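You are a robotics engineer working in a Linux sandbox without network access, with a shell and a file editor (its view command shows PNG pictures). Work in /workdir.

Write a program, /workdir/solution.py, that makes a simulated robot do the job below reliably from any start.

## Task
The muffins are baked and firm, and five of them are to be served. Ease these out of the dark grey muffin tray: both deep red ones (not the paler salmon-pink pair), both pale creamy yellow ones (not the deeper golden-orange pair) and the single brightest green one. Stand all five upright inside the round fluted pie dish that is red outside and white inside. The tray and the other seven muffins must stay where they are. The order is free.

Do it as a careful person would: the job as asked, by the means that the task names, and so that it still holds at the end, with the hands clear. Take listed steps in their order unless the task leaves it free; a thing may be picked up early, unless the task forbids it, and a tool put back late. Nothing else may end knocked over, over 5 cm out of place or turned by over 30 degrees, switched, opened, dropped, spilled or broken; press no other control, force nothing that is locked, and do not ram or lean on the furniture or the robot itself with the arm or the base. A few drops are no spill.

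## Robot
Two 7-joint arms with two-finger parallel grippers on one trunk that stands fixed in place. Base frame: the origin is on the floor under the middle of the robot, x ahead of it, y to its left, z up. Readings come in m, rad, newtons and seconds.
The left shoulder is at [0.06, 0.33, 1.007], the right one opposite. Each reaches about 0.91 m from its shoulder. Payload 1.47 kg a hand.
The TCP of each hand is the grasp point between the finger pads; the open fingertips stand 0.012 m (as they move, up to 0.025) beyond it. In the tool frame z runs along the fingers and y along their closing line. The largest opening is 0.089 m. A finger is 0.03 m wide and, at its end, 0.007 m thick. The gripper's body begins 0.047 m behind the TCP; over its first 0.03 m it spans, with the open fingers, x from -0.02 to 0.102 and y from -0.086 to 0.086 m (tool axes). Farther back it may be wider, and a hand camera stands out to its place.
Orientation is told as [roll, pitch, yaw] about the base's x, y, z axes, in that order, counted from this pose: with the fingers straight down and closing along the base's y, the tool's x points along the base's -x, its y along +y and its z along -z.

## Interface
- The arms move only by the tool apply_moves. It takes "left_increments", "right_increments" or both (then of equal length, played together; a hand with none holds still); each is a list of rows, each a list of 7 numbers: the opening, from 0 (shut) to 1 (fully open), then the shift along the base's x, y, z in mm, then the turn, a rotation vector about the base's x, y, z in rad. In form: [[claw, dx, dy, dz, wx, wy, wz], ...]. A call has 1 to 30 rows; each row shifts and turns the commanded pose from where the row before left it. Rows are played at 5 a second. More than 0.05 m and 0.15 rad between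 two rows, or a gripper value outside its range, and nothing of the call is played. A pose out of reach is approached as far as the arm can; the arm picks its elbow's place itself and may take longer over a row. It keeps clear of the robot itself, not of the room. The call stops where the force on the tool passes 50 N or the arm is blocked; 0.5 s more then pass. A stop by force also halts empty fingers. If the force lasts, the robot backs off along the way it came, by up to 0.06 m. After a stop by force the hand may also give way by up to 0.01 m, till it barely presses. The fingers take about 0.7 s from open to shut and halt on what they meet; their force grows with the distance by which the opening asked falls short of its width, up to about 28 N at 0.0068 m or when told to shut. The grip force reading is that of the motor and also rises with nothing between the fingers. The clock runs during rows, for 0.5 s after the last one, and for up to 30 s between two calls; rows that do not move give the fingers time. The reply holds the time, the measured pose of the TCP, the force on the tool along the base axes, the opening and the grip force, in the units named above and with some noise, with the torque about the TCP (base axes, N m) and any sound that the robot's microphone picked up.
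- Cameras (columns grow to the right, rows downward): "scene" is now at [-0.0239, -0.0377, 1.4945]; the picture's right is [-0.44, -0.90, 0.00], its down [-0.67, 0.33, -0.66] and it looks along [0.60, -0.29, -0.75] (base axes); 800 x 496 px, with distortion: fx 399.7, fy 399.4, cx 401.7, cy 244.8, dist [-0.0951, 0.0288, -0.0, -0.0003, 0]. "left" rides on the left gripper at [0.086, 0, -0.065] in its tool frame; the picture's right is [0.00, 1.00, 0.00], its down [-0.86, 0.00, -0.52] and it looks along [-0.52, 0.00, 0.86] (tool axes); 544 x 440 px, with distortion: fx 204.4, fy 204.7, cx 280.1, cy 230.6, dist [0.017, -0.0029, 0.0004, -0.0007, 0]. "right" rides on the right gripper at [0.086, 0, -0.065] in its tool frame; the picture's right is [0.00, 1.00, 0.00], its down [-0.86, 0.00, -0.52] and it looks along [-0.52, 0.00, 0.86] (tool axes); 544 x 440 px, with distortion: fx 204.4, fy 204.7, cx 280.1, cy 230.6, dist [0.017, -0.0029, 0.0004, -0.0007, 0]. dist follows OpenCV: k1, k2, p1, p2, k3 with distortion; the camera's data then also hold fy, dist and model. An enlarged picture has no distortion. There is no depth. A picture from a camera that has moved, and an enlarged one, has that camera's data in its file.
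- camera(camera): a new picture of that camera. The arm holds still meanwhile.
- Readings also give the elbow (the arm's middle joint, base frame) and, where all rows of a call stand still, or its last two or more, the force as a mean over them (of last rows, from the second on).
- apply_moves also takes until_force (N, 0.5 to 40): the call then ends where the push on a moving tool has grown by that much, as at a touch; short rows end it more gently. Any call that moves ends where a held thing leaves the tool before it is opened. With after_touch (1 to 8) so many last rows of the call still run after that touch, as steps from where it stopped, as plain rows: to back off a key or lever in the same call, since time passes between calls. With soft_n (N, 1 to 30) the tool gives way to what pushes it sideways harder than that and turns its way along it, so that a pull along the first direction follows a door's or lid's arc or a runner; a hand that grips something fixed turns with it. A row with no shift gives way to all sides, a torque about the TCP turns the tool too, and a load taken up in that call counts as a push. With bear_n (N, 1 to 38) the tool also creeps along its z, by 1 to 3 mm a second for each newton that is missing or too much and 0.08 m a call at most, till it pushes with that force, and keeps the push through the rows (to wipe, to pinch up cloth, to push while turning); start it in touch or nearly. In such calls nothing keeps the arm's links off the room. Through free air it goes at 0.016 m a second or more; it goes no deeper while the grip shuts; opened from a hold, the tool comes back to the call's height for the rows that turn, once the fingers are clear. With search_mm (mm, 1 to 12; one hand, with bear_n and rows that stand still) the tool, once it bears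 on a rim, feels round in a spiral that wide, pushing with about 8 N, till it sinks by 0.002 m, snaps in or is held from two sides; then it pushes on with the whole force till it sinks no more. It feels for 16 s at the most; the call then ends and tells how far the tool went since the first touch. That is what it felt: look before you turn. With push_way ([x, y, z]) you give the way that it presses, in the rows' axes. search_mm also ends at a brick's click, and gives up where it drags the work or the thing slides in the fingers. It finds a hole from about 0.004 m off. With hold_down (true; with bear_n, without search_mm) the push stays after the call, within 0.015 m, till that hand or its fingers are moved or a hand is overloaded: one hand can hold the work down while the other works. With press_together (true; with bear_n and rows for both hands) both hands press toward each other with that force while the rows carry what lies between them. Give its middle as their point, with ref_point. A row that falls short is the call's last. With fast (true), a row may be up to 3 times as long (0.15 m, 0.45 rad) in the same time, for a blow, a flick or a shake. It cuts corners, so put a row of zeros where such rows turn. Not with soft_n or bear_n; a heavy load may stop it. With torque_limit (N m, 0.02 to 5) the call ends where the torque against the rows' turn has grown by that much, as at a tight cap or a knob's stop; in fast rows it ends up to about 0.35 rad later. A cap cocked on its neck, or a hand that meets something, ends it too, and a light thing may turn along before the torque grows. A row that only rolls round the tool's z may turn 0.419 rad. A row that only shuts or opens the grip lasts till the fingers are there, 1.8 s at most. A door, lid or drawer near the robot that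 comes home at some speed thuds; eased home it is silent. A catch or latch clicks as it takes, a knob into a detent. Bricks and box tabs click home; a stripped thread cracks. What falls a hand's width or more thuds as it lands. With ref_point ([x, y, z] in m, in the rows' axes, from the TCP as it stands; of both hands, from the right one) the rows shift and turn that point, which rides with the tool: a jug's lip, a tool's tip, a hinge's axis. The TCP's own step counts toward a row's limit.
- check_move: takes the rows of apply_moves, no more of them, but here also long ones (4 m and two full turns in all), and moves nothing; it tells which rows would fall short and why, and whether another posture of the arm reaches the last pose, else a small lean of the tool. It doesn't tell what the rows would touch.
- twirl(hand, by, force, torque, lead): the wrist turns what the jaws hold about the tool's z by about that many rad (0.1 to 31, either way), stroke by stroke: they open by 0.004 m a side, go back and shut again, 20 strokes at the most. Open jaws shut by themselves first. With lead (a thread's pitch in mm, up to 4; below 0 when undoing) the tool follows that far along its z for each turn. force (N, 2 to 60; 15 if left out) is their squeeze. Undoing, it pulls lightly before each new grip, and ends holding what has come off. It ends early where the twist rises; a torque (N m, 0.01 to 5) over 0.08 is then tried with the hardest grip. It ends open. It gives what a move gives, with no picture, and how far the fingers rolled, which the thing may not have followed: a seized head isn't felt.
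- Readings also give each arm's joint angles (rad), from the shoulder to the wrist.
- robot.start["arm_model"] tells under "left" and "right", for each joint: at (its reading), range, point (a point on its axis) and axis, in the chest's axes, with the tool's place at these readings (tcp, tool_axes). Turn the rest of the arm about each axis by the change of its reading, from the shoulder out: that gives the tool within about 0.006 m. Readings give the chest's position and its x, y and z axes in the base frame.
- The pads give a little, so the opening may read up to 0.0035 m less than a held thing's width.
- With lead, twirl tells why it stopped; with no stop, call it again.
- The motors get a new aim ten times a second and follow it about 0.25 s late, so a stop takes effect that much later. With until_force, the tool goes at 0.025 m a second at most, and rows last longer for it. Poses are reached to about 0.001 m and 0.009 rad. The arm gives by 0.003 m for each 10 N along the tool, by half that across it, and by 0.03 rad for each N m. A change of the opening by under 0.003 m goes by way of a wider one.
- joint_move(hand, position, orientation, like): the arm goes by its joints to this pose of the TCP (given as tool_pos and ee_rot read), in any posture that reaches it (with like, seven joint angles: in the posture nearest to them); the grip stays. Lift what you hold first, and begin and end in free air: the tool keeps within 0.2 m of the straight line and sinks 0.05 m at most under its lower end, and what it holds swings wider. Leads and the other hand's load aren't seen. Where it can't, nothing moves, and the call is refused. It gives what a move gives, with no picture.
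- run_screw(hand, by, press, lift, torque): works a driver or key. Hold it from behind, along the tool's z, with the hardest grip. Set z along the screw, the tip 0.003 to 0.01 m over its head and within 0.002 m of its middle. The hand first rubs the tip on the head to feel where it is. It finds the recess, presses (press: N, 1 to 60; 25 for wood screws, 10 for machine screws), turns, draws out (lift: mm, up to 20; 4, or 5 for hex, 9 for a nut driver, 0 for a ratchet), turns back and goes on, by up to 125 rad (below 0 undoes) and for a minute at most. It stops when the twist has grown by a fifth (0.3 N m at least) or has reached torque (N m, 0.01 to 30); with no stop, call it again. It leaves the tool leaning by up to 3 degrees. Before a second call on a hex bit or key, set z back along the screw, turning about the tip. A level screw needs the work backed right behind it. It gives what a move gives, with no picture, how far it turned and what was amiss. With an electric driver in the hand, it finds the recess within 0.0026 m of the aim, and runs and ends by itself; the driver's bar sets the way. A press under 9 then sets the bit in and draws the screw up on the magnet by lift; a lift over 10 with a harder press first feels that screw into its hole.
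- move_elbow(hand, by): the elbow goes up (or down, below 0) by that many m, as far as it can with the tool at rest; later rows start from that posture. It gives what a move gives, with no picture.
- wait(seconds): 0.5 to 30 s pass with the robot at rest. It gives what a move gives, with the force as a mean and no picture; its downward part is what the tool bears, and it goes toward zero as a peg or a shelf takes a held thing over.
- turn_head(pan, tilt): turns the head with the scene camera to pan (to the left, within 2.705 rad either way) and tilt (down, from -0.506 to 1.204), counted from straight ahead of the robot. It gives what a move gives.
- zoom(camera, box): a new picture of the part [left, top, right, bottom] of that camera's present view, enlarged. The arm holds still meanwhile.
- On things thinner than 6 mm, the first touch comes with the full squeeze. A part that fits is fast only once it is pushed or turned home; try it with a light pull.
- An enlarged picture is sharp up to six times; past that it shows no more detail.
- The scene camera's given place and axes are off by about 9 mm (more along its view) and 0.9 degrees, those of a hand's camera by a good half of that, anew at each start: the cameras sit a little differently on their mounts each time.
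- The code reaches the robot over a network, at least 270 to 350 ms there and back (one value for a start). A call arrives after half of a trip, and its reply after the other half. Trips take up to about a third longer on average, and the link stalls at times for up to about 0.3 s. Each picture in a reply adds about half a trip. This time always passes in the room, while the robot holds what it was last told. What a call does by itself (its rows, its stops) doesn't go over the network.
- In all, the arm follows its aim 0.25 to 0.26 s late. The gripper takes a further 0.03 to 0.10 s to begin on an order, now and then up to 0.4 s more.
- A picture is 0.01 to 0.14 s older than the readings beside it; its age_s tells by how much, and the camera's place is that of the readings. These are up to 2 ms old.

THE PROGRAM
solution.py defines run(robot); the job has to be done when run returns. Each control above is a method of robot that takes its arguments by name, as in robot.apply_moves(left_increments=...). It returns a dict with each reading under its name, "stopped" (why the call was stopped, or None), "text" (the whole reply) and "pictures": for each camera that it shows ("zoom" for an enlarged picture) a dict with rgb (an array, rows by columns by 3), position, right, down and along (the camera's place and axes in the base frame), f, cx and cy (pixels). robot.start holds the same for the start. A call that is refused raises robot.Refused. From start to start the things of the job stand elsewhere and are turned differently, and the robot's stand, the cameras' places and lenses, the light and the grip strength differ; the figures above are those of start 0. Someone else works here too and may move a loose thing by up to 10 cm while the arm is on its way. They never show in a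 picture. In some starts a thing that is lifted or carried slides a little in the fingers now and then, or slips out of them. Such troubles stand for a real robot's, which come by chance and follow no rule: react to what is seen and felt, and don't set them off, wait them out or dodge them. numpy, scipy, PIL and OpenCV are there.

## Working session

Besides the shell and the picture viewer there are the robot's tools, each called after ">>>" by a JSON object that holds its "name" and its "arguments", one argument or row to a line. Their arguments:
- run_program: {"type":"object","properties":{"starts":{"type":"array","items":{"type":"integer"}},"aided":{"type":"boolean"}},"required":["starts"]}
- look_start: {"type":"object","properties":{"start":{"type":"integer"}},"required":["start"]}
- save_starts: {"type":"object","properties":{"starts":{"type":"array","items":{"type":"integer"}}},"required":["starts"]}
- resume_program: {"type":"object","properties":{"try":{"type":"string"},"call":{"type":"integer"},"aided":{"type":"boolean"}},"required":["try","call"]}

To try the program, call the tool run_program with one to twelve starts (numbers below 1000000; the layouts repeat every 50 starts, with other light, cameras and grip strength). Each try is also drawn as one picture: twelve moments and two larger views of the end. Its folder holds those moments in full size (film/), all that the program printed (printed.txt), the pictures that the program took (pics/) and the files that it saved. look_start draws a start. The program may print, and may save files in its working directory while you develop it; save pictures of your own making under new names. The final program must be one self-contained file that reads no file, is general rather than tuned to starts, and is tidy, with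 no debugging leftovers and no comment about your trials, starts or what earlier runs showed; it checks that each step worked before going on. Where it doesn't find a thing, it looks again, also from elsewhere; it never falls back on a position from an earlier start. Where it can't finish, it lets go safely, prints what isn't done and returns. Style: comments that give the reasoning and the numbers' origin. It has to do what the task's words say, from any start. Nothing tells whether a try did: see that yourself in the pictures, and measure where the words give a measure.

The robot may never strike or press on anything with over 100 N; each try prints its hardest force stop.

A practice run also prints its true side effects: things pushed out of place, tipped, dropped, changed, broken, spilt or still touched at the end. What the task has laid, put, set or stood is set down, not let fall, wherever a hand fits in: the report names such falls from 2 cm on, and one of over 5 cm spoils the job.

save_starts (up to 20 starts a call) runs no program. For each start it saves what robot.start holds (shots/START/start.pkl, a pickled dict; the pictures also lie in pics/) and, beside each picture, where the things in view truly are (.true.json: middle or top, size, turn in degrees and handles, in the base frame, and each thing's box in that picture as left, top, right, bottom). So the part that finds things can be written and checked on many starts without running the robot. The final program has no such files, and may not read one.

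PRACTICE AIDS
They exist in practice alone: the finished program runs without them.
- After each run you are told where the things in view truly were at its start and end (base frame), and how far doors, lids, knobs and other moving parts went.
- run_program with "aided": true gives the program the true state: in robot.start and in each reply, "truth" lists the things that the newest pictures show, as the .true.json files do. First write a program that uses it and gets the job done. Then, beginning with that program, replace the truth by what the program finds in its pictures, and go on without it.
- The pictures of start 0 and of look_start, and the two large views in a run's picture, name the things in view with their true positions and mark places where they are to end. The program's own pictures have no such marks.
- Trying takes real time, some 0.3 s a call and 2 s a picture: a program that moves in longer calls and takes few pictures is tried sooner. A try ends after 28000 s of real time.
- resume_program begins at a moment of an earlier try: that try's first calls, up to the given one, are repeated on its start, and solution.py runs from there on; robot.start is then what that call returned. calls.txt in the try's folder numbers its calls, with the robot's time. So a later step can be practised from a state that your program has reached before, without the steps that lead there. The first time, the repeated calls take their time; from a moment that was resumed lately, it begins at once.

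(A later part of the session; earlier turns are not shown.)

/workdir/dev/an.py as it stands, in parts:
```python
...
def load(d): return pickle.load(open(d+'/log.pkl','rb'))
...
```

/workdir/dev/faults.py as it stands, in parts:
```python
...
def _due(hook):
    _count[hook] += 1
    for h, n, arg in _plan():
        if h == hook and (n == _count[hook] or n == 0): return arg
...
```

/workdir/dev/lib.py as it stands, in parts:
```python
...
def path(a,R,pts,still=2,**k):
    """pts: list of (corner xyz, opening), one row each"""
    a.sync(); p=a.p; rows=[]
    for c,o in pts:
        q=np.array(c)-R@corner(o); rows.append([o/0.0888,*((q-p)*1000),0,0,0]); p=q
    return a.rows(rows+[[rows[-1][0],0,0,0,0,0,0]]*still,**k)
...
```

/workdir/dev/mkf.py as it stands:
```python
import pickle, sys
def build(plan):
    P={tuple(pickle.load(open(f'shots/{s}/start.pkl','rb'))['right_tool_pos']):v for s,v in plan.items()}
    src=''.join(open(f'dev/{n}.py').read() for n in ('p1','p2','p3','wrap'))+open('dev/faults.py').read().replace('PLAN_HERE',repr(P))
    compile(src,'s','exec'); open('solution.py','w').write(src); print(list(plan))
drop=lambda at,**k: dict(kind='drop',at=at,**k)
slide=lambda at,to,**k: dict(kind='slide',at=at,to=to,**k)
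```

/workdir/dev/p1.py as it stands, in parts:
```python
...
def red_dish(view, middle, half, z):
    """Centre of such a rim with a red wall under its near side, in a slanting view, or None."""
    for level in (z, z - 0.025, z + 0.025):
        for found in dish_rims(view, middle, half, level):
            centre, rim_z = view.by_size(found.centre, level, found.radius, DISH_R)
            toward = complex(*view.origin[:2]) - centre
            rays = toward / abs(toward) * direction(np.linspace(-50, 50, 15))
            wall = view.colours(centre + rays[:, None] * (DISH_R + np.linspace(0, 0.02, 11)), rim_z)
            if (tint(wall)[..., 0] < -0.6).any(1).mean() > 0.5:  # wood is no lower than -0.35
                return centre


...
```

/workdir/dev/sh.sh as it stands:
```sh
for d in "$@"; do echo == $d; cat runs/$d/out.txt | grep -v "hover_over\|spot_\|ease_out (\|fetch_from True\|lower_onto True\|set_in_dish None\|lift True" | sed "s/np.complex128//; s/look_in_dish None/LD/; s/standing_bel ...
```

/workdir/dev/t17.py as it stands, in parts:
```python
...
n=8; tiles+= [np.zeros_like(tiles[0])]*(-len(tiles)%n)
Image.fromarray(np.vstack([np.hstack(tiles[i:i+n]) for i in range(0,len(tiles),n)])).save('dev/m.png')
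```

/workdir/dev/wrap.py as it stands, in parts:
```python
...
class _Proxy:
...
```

```bash
cd /workdir; sed -i 's/# wood is no lower than -0.35/# the wall reads about -1.2, wood -0.2/' dev/p1.py
cat >> dev/faults.py <<'E'
_getattr2 = _Proxy.__getattr__
def _ga2(s, name):
    f = _getattr2(s, name)
    if name != 'camera': return f
    def g(**k):
        rep = f(**k); a = _due('cam_' + k['camera'])
        if a:
            rep['pictures'] = {c: dict(p, rgb=np.random.default_rng(0).integers(60, 120, p['rgb'].shape).astype(np.uint8)) for c, p in rep['pictures'].items()}
        return rep
    return g
_Proxy.__getattr__ = _ga2
E
python - <<'E'
import sys; sys.path.insert(0,'dev')
from mkf import *
B=dict(a=1)
build({
 2:[('blank',1,B),('cam_scene',0,B)],
 8:[('blank',1,B),('cam_scene',0,B),('cam_right',0,B)],
 10:[('cam_right',2,B),('cam_right',10,B),('cam_right',14,B),('cam_right',20,B),('cam_right',27,B),('cam_right',33,B)],
 11:[('ease_out',1,dict(off=0.035j)),('ease_out',3,dict(off=0.04)),('ease_out',6,dict(off=-0.02j))],
 12:[('set_in_dish',2,drop(0.55)),('set_in_dish',5,drop(0.7))],
 14:[('set_in_dish',2,drop(0.1)),('set_in_dish',4,drop(0.75))],
 17:[('ease_out',5,drop(0.3,skip=2)),('set_in_dish',2,drop(0.3))],
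 36:[('lower_onto',2,drop(0.2)),('close_and_lift',5,drop(0.6,skip=1))],
})
E
```

```text
[2, 8, 10, 11, 12, 14, 17, 36]
```

>>> {"name": "run_program", "arguments": {
  "starts": [2,8,10,11,12,14,17,36],
  "aided": true
}}

```text
start 2: the program ran to its end; ended at 39 s after 28 calls; force stops 0; side effects: none; picture: runs/024_start2/film.png
truly, at the start (base frame, m): bright green muffin middle [0.519, -0.272, 0.989]; pie dish top [0.463, -0.586, 0.947], turned -178.0 degrees; yellow muffin middle [0.519, -0.188, 0.989]; yellow muffin middle [0.519, -0.105, 0.989]; red muffin middle [0.436, -0.188, 0.989]; red muffin middle [0.436, -0.104, 0.988]; pink muffin middle [0.436, -0.272, 0.989]; muffin tin middle [0.519, -0.23, 0.982], turned -90.0 degrees; olive green muffin middle [0.603, -0.104, 0.989]; oven glove middle [0.519, -0.228, 0.954], turned 0.0 degrees; olive green muffin middle [0.603, -0.188, 0.989]; pink muffin middle [0.435, -0.354, 0.987]; cooker front right knob middle [0.477, 0.025, 0.825], turned to 0.0 degrees (shut 0.0, open 160.0); cooker oven dial middle [0.477, 0.25, 0.825], turned to 0.0 degrees (shut 0.0, open 260.0); cooker back right knob middle [0.477, 0.115, 0.825], turned to 0.0 degrees (shut 0.0, open 160.0); orange muffin middle [0.603, -0.272, 0.989]
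truly, at the end (base frame, m): bright green muffin middle [0.519, -0.272, 0.989]; pie dish top [0.463, -0.586, 0.947], turned -178.0 degrees; yellow muffin middle [0.519, -0.188, 0.989]; yellow muffin middle [0.519, -0.105, 0.989]; red muffin middle [0.436, -0.188, 0.989]; red muffin middle [0.436, -0.104, 0.988]; pink muffin middle [0.436, -0.272, 0.989]; pink muffin middle [0.435, -0.354, 0.987]; pale green muffin middle [0.52, -0.355, 0.988]; muffin tin middle [0.519, -0.23, 0.982], turned -90.0 degrees; cooker oven dial middle [0.477, 0.25, 0.825], turned to 0.0 degrees (shut 0.0, open 260.0); cooker back right knob middle [0.477, 0.115, 0.825], turned to 0.0 degrees (shut 0.0, open 160.0); oven glove middle [0.519, -0.228, 0.954], turned 0.0 degrees; large burner cap middle [0.64, 0.107, 0.901], turned -90.0 degrees; cooker front right knob middle [0.477, 0.025, 0.825], turned to 0.0 degrees (shut 0.0, open 160.0); orange muffin middle [0.603, -0.272, 0.989]
truly, parts that move: cooker front right knob turns from 0 (shut) to 160 (open) degrees: 0 at the start, 0 to 0 on the way, 0 at the end; cooker oven dial turns from 0 (shut) to 260 (open) degrees: 0 at the start, 0 to 0 on the way, 0 at the end; cooker back right knob turns from 0 (shut) to 160 (open) degrees: 0 at the start, 0 to 0 on the way, 0 at the end
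.
Not done: 1 green muffin(s) not seen upright in the dish.

start 8: the program ran to its end; ended at 39 s after 28 calls; force stops 0; side effects: none; picture: runs/024_start8/film.png
truly, at the start (base frame, m): bright green muffin middle [0.519, -0.322, 0.989]; pie dish top [0.488, -0.712, 0.947], turned -6.0 degrees; yellow muffin middle [0.519, -0.238, 0.989]; yellow muffin middle [0.519, -0.155, 0.989]; red muffin middle [0.436, -0.238, 0.989]; red muffin middle [0.436, -0.154, 0.988]; pink muffin middle [0.436, -0.322, 0.989]; muffin tin middle [0.519, -0.28, 0.982], turned -90.0 degrees; olive green muffin middle [0.603, -0.155, 0.989]; oven glove middle [0.519, -0.279, 0.954], turned 0.0 degrees; olive green muffin middle [0.603, -0.238, 0.989]; pink muffin middle [0.435, -0.404, 0.987]
truly, at the end (base frame, m): bright green muffin middle [0.519, -0.322, 0.989]; pie dish top [0.488, -0.712, 0.947], turned -6.0 degrees; yellow muffin middle [0.519, -0.238, 0.989]; yellow muffin middle [0.519, -0.155, 0.989]; red muffin middle [0.436, -0.238, 0.989]; red muffin middle [0.436, -0.154, 0.988]; pink muffin middle [0.436, -0.322, 0.989]; pink muffin middle [0.435, -0.404, 0.987]; muffin tin middle [0.519, -0.28, 0.982], turned -90.0 degrees; pale green muffin middle [0.519, -0.405, 0.988]
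.
Not done: 1 green muffin(s) not seen upright in the dish.

start 10: the program ran to its end; ended at 337 s after 166 calls; force stops 0; side effects: none; picture: runs/024_start10/film.png
truly, at the start (base frame, m): bright green muffin middle [0.519, -0.322, 0.989]; pie dish top [0.48, -0.696, 0.947], turned 2.0 degrees; yellow muffin middle [0.519, -0.238, 0.989]; yellow muffin middle [0.519, -0.155, 0.989]; red muffin middle [0.436, -0.238, 0.989]; red muffin middle [0.436, -0.154, 0.988]; pink muffin middle [0.436, -0.322, 0.989]; muffin tin middle [0.519, -0.28, 0.982], turned -90.0 degrees; oven glove middle [0.519, -0.278, 0.954], turned 0.0 degrees; olive green muffin middle [0.603, -0.154, 0.989]; pink muffin middle [0.435, -0.404, 0.987]; olive green muffin middle [0.603, -0.238, 0.989]; pale green muffin middle [0.52, -0.405, 0.988]; orange muffin middle [0.603, -0.322, 0.989]; cooker oven dial middle [0.477, 0.2, 0.825], turned to 0.0 degrees (shut 0.0, open 260.0); orange muffin middle [0.603, -0.405, 0.989]
truly, at the end (base frame, m): bright green muffin middle [0.537, -0.719, 0.965]; pie dish top [0.48, -0.696, 0.947], turned 2.0 degrees; yellow muffin middle [0.519, -0.646, 0.965]; yellow muffin middle [0.443, -0.641, 0.965]; red muffin middle [0.477, -0.759, 0.965]; red muffin middle [0.417, -0.709, 0.965]; pie dish middle [0.48, -0.696, 0.962], turned 2.0 degrees; pink muffin middle [0.435, -0.403, 0.987]; pale green muffin middle [0.519, -0.404, 0.988]; orange muffin middle [0.602, -0.404, 0.989]; pink muffin middle [0.435, -0.321, 0.989]; cooling rack middle [0.77, -0.6, 0.949], turned -90.0 degrees; cooker oven dial middle [0.477, 0.2, 0.825], turned to 0.0 degrees (shut 0.0, open 260.0); orange muffin middle [0.602, -0.32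, 0.989]; cooker back right knob middle [0.477, 0.065, 0.825], turned to 0.0 degrees (shut 0.0, open 160.0); oven glove middle [0.519, -0.278, 0.954], turned 0.0 degrees
truly, parts that move: cooker oven dial turns from 0 (shut) to 260 (open) degrees: 0 at the start, 0 to 0 on the way, 0 at the end; top drawer slides from 0 (shut) to 615 (open) mm: 0 at the start, 0 to 0 on the way, 0 at the end; cooker front right knob turns from 0 (shut) to 160 (open) degrees: 0 at the start, 0 to 0 on the way, 0 at the end; cooker back right knob turns from 0 (shut) to 160 (open) degrees: 0 at the start, 0 to 0 on the way, 0 at the end; cooker back left knob turns from 0 (shut) to 160 (open) degrees: 0 at the start, 0 to 0 on the way, 0 at the end
yellow', 'green']
Done: all five muffins stand in the dish.

start 11: the program ran to its end; ended at 318 s after 135 calls; force stops 0; side effects: none; picture: runs/024_start11/film.png
truly, at the start (base frame, m): bright green muffin middle [0.519, -0.372, 0.989]; pie dish top [0.467, -0.772, 0.947], turned -85.0 degrees; yellow muffin middle [0.519, -0.288, 0.989]; yellow muffin middle [0.519, -0.205, 0.989]; red muffin middle [0.436, -0.288, 0.989]; red muffin middle [0.436, -0.204, 0.988]; pink muffin middle [0.436, -0.372, 0.989]; muffin tin middle [0.519, -0.33, 0.982], turned -90.0 degrees; olive green muffin middle [0.603, -0.204, 0.989]; oven glove middle [0.519, -0.328, 0.954], turned 0.0 degrees; olive green muffin middle [0.603, -0.288, 0.989]; pink muffin middle [0.435, -0.454, 0.987]; cooker oven dial middle [0.477, 0.15, 0.825], turned to 0.0 degrees (shut 0.0, open 260.0); orange muffin middle [0.603, -0.372, 0.989]; pale green muffin middle [0.52, -0.455, 0.988]; cooker back right knob middle [0.477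, 0.015, 0.825], turned to 0.0 degrees (shut 0.0, open 160.0)
truly, at the end (base frame, m): bright green muffin middle [0.402, -0.763, 0.965]; pie dish top [0.467, -0.772, 0.947], turned -85.0 degrees; yellow muffin middle [0.512, -0.81, 0.965]; yellow muffin middle [0.518, -0.736, 0.965]; red muffin middle [0.451, -0.708, 0.965]; red muffin middle [0.444, -0.827, 0.965]; pie dish middle [0.467, -0.772, 0.962], turned -85.0 degrees; pink muffin middle [0.436, -0.455, 0.987]; pale green muffin middle [0.519, -0.454, 0.988]; orange muffin middle [0.603, -0.454, 0.989]; cooker oven dial middle [0.477, 0.15, 0.825], turned to 0.0 degrees (shut 0.0, open 260.0); pink muffin middle [0.435, -0.374, 0.989]; cooling rack middle [0.77, -0.65, 0.949], turned -90.0 degrees; cooker back right knob middle [0.477, 0.015, 0.825], turned to 0.0 degrees (shut 0.0, open 160.0); cooker back left knob middle [0.477, 0.285, 0.825], turned to 0.0 degrees (shut 0.0, open 160.0); large burner cap middle [0.64, 0.007, 0.901], turned -90.0 degrees
truly, parts that move: cooker oven dial turns from 0 (shut) to 260 (open) degrees: 0 at the start, 0 to 0 on the way, 0 at the end; cooker back right knob turns from 0 (shut) to 160 (open) degrees: 0 at the start, 0 to 0 on the way, 0 at the end; top drawer slides from 0 (shut) to 615 (open) mm: 0 at the start, 0 to 0 on the way, 0 at the end; cooker back left knob turns from 0 (shut) to 160 (open) degrees: 0 at the start, 0 to 0 on the way, 0 at the end; cooker front right knob turns from 0 (shut) to 160 (open) degrees: 0 at the start, 0 to 0 on the way, 0 at the end
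yellow', 'green']
Done: all five muffins stand in the dish.

start 12: the program ran to its end; ended at 313 s after 153 calls; force stops 0; side effects: none; picture: runs/024_start12/film.png
truly, at the start (base frame, m): bright green muffin middle [0.519, -0.122, 0.989]; pie dish top [0.462, -0.432, 0.947], turned -2.0 degrees; yellow muffin middle [0.519, -0.038, 0.989]; yellow muffin middle [0.519, 0.045, 0.989]; red muffin middle [0.436, -0.038, 0.989]; red muffin middle [0.436, 0.046, 0.988]; pink muffin middle [0.436, -0.122, 0.989]; muffin tin middle [0.519, -0.08, 0.982], turned -90.0 degrees; pink muffin middle [0.435, -0.204, 0.987]; oven glove middle [0.519, -0.079, 0.954], turned 0.0 degrees; pale green muffin middle [0.52, -0.205, 0.988]; olive green muffin middle [0.603, -0.038, 0.989]; olive green muffin middle [0.603, 0.045, 0.989]; orange muffin middle [0.603, -0.122, 0.989]; cooker back right knob middle [0.477, 0.265, 0.825], turned to 0.0 degrees (shut 0.0, open 160.0); orange muffin middle [0.603, -0.205, 0.989]
truly, at the end (base frame, m): bright green muffin middle [0.512, -0.397, 0.965]; pie dish top [0.462, -0.432, 0.947], turned -2.0 degrees; yellow muffin middle [0.44, -0.373, 0.965]; yellow muffin middle [0.462, -0.432, 0.974]; red muffin middle [0.512, -0.47, 0.965]; red muffin middle [0.402, -0.449, 0.965]; pie dish middle [0.462, -0.432, 0.962], turned -2.0 degrees; pink muffin middle [0.434, -0.204, 0.987]; pale green muffin middle [0.519, -0.204, 0.988]; orange muffin middle [0.603, -0.204, 0.989]; pink muffin middle [0.435, -0.122, 0.989]; cooling rack middle [0.77, -0.4, 0.949], turned -90.0 degrees; orange muffin middle [0.602, -0.12, 0.989]; oven glove middle [0.519, -0.079, 0.954], turned 0.0 degrees; muffin tin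 middle [0.518, -0.079, 0.982], turned -90.0 degrees; cooker oven dial middle [0.478, 0.4, 0.825], turned to 0.0 degrees (shut 0.0, open 260.0)
truly, parts that move: cooker back right knob turns from 0 (shut) to 160 (open) degrees: 0 at the start, 0 to 0 on the way, 0 at the end; cooker oven dial turns from 0 (shut) to 260 (open) degrees: 0 at the start, 0 to 0 on the way, 0 at the end; top drawer slides from 0 (shut) to 615 (open) mm: 0 at the start, 0 to 0 on the way, 0 at the end; cooker front right knob turns from 0 (shut) to 160 (open) degrees: 0 at the start, 0 to 0 on the way, 0 at the end
 'red', 'yellow']
Done: all five muffins stand in the dish.

start 14: the program ran to its end; ended at 353 s after 209 calls; force stops 0; side effects: none; picture: runs/024_start14/film.png
truly, at the start (base frame, m): bright green muffin middle [0.519, -0.322, 0.989]; pie dish top [0.473, -0.682, 0.947], turned 176.0 degrees; yellow muffin middle [0.519, -0.238, 0.989]; yellow muffin middle [0.519, -0.155, 0.989]; red muffin middle [0.436, -0.238, 0.989]; red muffin middle [0.436, -0.154, 0.988]; pink muffin middle [0.436, -0.322, 0.989]; muffin tin middle [0.519, -0.28, 0.982], turned -90.0 degrees; olive green muffin middle [0.603, -0.155, 0.989]; olive green muffin middle [0.603, -0.238, 0.989]; oven glove middle [0.519, -0.279, 0.954], turned 0.0 degrees; pink muffin middle [0.435, -0.404, 0.987]; orange muffin middle [0.603, -0.322, 0.989]; pale green muffin middle [0.519, -0.405, 0.988]; cooker oven dial middle [0.477, 0.2, 0.825], turned to 0.0 degrees (shut 0.0, open 260.0); cooker front right knob middle [0.477, -0.025, 0.825], turned to 0.0 degrees (shut 0.0, open 160.0)
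truly, at the end (base frame, m): bright green muffin middle [0.535, -0.702, 0.965]; pie dish top [0.473, -0.682, 0.947], turned 176.0 degrees; yellow muffin middle [0.511, -0.632, 0.965]; yellow muffin middle [0.483, -0.746, 0.966]; red muffin middle [0.423, -0.639, 0.964]; red muffin middle [0.42, -0.715, 0.965]; pie dish middle [0.473, -0.682, 0.962], turned 176.0 degrees; pink muffin middle [0.435, -0.405, 0.987]; pale green muffin middle [0.519, -0.406, 0.988]; orange muffin middle [0.603, -0.406, 0.988]; pink muffin middle [0.436, -0.323, 0.989]; cooling rack middle [0.77, -0.6, 0.949], turned -90.0 degrees; cooker oven dial middle [0.477, 0.2, 0.825], turned to 0.0 degrees (shut 0.0, open 260.0); orange muffin middle [0.603, -0.322, 0.989]; cooker back left knob middle [0.477, 0.335, 0.825], turned to 0.0 degrees (shut 0.0, open 160.0); muffin tin middle [0.52, -0.281, 0.983], turned -90.0 degrees
truly, parts that move: cooker oven dial turns from 0 (shut) to 260 (open) degrees: 0 at the start, 0 to 0 on the way, 0 at the end; cooker front right knob turns from 0 (shut) to 160 (open) degrees: 0 at the start, 0 to 0 on the way, 0 at the end; top drawer slides from 0 (shut) to 615 (open) mm: 0 at the start, 0 to 0 on the way, 0 at the end; cooker back left knob turns from 0 (shut) to 160 (open) degrees: 0 at the start, 0 to 0 on the way, 0 at the end; cooker back right knob turns from 0 (shut) to 160 (open) degrees: 0 at the start, 0 to 0 on the way, 0 at the end
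ne]
Not done: 1 red muffin(s) not seen upright in the dish.

start 17: the program ran to its end; ended at 274 s after 131 calls; force stops 0; side effects: none; picture: runs/024_start17/film.png
truly, at the start (base frame, m): bright green muffin middle [0.519, -0.272, 0.989]; pie dish top [0.473, -0.66, 0.947], turned 2.0 degrees; yellow muffin middle [0.519, -0.188, 0.989]; yellow muffin middle [0.519, -0.105, 0.989]; red muffin middle [0.436, -0.188, 0.989]; red muffin middle [0.436, -0.104, 0.988]; pink muffin middle [0.436, -0.272, 0.989]; muffin tin middle [0.519, -0.23, 0.982], turned -90.0 degrees; olive green muffin middle [0.603, -0.104, 0.989]; oven glove middle [0.519, -0.228, 0.954], turned 0.0 degrees; olive green muffin middle [0.603, -0.188, 0.989]; pink muffin middle [0.435, -0.354, 0.987]; cooker oven dial middle [0.477, 0.25, 0.825], turned to 0.0 degrees (shut 0.0, open 260.0); orange muffin middle [0.603, -0.272, 0.989]; pale green muffin middle [0.52, -0.355, 0.988]; cooker back right knob middle [0.477, 0.115, 0.825], turned to 0.0 degrees (shut 0.0, open 160.0)
truly, at the end (base frame, m): bright green muffin middle [0.531, -0.671, 0.965]; pie dish top [0.473, -0.66, 0.947], turned 2.0 degrees; yellow muffin middle [0.503, -0.601, 0.965]; yellow muffin middle [0.429, -0.613, 0.966]; red muffin middle [0.477, -0.722, 0.965]; red muffin middle [0.414, -0.683, 0.965]; pie dish middle [0.473, -0.66, 0.962], turned 2.0 degrees; pink muffin middle [0.438, -0.355, 0.987]; pale green muffin middle [0.522, -0.353, 0.988]; orange muffin middle [0.606, -0.35, 0.989]; cooling rack middle [0.77, -0.55, 0.949], turned -90.0 degrees; pink muffin middle [0.436, -0.273, 0.989]; side plate middle [0.75, -0.875, 0.95], turned -90.0 degrees; cooker oven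 dial middle [0.477, 0.25, 0.825], turned to 0.0 degrees (shut 0.0, open 260.0); wooden coaster middle [0.48, -1.05, 0.944], turned -90.0 degrees; cooker back right knob middle [0.477, 0.115, 0.825], turned to 0.0 degrees (shut 0.0, open 160.0)
truly, parts that move: cooker oven dial turns from 0 (shut) to 260 (open) degrees: 0 at the start, 0 to 0 on the way, 0 at the end; cooker back right knob turns from 0 (shut) to 160 (open) degrees: 0 at the start, 0 to 0 on the way, 0 at the end; top drawer slides from 0 (shut) to 615 (open) mm: 0 at the start, 0 to 0 on the way, 0 at the end; cooker front right knob turns from 0 (shut) to 160 (open) degrees: 0 at the start, 0 to 0 on the way, 0 at the end
yellow', 'green']
Done: all five muffins stand in the dish.

start 36: the program ran to its end; ended at 260 s after 121 calls; force stops 0; side effects: none; picture: runs/024_start36/film.png
truly, at the start (base frame, m): bright green muffin middle [0.519, -0.122, 0.989]; pie dish top [0.491, -0.509, 0.947], turned -179.0 degrees; yellow muffin middle [0.519, -0.038, 0.989]; yellow muffin middle [0.519, 0.045, 0.989]; red muffin middle [0.436, -0.038, 0.989]; red muffin middle [0.436, 0.046, 0.988]; pink muffin middle [0.436, -0.122, 0.989]; muffin tin middle [0.519, -0.08, 0.982], turned -90.0 degrees; pink muffin middle [0.435, -0.204, 0.987]; oven glove middle [0.519, -0.079, 0.954], turned 0.0 degrees; pale green muffin middle [0.52, -0.205, 0.988]; olive green muffin middle [0.603, -0.038, 0.989]; orange muffin middle [0.603, -0.122, 0.989]; olive green muffin middle [0.603, 0.045, 0.989]; orange muffin middle [0.603, -0.205, 0.989]; small burner cap middle [0.643, 0.543, 0.901], turned -90.0 degrees
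truly, at the end (base frame, m): bright green muffin middle [0.547, -0.489, 0.965]; pie dish top [0.491, -0.509, 0.947], turned -179.0 degrees; yellow muffin middle [0.502, -0.444, 0.965]; yellow muffin middle [0.431, -0.489, 0.966]; red muffin middle [0.527, -0.563, 0.965]; red muffin middle [0.452, -0.562, 0.965]; pie dish middle [0.491, -0.509, 0.962], turned -179.0 degrees; pink muffin middle [0.434, -0.204, 0.987]; pale green muffin middle [0.518, -0.205, 0.988]; small burner cap middle [0.643, 0.543, 0.901], turned -90.0 degrees; cooker oven dial middle [0.478, 0.4, 0.825], turned to 0.0 degrees (shut 0.0, open 260.0); small burner crown middle [0.643, 0.543, 0.892], turned -90.0 degrees; cooker back left knob middle [0.477, 0.535, 0.825], turned to 0.0 degrees (shut 0.0, open 160.0); orange muffin middle [0.601, -0.206, 0.989]; cooling rack middle [0.77, -0.4, 0.949], turned -90.0 degrees; cooker front left knob middle [0.477, 0.625, 0.825], turned to 0.0 degrees (shut 0.0, open 160.0)
truly, parts that move: top drawer slides from 0 (shut) to 615 (open) mm: 0 at the start, 0 to 0 on the way, 0 at the end; cooker oven dial turns from 0 (shut) to 260 (open) degrees: 0 at the start, 0 to 0 on the way, 0 at the end; cooker back left knob turns from 0 (shut) to 160 (open) degrees: 0 at the start, 0 to 0 on the way, 0 at the end; cooker front right knob turns from 0 (shut) to 160 (open) degrees: 0 at the start, 0 to 0 on the way, 0 at the end; cooker front left knob turns from 0 (shut) to 160 (open) degrees: 0 at the start, 0 to 0 on the way, 0 at the end; cooker back right knob turns from 0 (shut) to 160 (open) degrees: 0 at the start, 0 to 0 on the way, 0 at the end
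yellow', 'green']
Done: all five muffins stand in the dish.
```

```bash
cd /workdir; sh dev/sh.sh 024_start12 024_start14 024_start10 024_start11; python - <<'E'
import sys,cv2; sys.path.insert(0,'dev')
from an import *
tiles=[]
for r in ('024_start12','024_start14'):
    L=load('runs/'+r)
    I=[i for i,d in enumerate(L) if d['call']=='camera' and 'look_in_dish' in ''.join(d['who'])]
    for i in (I[-4:] if '12' in r else [I[3],I[4],I[5],I[-1]]):
        a=cv2.resize(L[i]['pictures']['right']['rgb'][110:350,160:400,::-1],(360,360),interpolation=cv2.INTER_CUBIC); cv2.putText(a,f'{r[9:]} {i}',(2,12),0,0.45,(0,255,255)); tiles.append(a)
cv2.imwrite('dev/m.png',np.vstack([np.hstack(tiles[i:i+4]) for i in range(0,len(tiles),4)]))
E
```

```text
== 024_start12
14 LD []|21 sb (0.48-0.08j) |30 LD [g]|37 sb (0.479-0.082j) |FAULT 42 drop at row 5 of 10|46 LD [g]|64 sb (0.467-0.231j) |67 fetch_stray True |73 LD [y, g]|80 sb (0.476-0.082j) |89 LD [red, y, g]|96 sb (0.474+0.001j) |FAULT 101 drop at row 9 of 14|105 LD [y, red, g]|123 sb (0.413-0.263j) |126 fetch_stray True |129 lower_onto False |132 lower_onto False |138 LD [red, y, g, None]|145 sb (0.477+0.003j) |154 LD [y, red, g, red, y]|Done: all five muffins stand in the dish.|
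== 024_start14
13 LD []|20 sb (0.476-0.282j) |29 LD [g]|36 sb (0.477-0.281j) |FAULT 41 drop at row 1 of 12|45 LD [g]|63 sb (0.48-0.286j) |66 fetch_stray True |72 LD [y, g]|79 sb (0.48-0.283j) |FAULT 84 drop at row 11 of 15|88 LD [y, g, None]|104 fetch_stray False |106 LD [y, g, None]|122 fetch_stray False |124 LD [y, g, None]|131 sb (0.477-0.201j) |140 LD [y, y, g, None]|147 sb (0.48-0.197j) |156 LD [y, y, red, g, None]|172 fetch_stray False |174 LD [red, y, y, g, None]|190 fetch_stray False |192 LD [y, red, y, g, None]|208 fetch_stray False |210 LD [red, y, y, g, None]|Not done: 1 red muffin(s) not seen upright in the dish.|
== 024_start10
28 LD []|35 sb None |36 ease_out None |38 fetch_from False |40 LD []|58 sb (0.478-0.279j) |61 fetch_stray True |92 LD [g]|99 sb (0.477-0.278j) |119 LD [y, g]|126 sb (0.477-0.279j) |135 LD [y, red, g]|142 sb (0.475-0.197j) |151 LD [y, red, y, g]|158 sb (0.477-0.196j) |167 LD [red, red, y, y, g]|Done: all five muffins stand in the dish.|
== 024_start11
13 LD []|FAULT 15 off {off: 0.035j}|18 ease_out None |20 fetch_from False |22 LD []|29 sb (0.477-0.328j) |38 LD [y]|FAULT 40 off {off: 0.04}|45 ease_out False |47 fetch_from False |49 LD [y]|56 sb (0.474-0.244j) |65 LD [y, y]|72 sb (0.477-0.243j) |81 LD [red, y, y]|FAULT 83 off {off: -0.02j}|88 sb None |89 ease_out None |91 fetch_from False |93 LD [red, y, y]|100 sb (0.476-0.326j) |109 LD [red, y, y, red]|116 ease_out False |118 fetch_from False |120 LD [red, red, y, y]|127 sb (0.476-0.322j) |136 LD [red, red, y, y, g]|Done: all five muffins stand in the dish.|Traceback (most recent call last):
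  File "<stdin>", line 7, in <module>
IndexError: list index out of range
```

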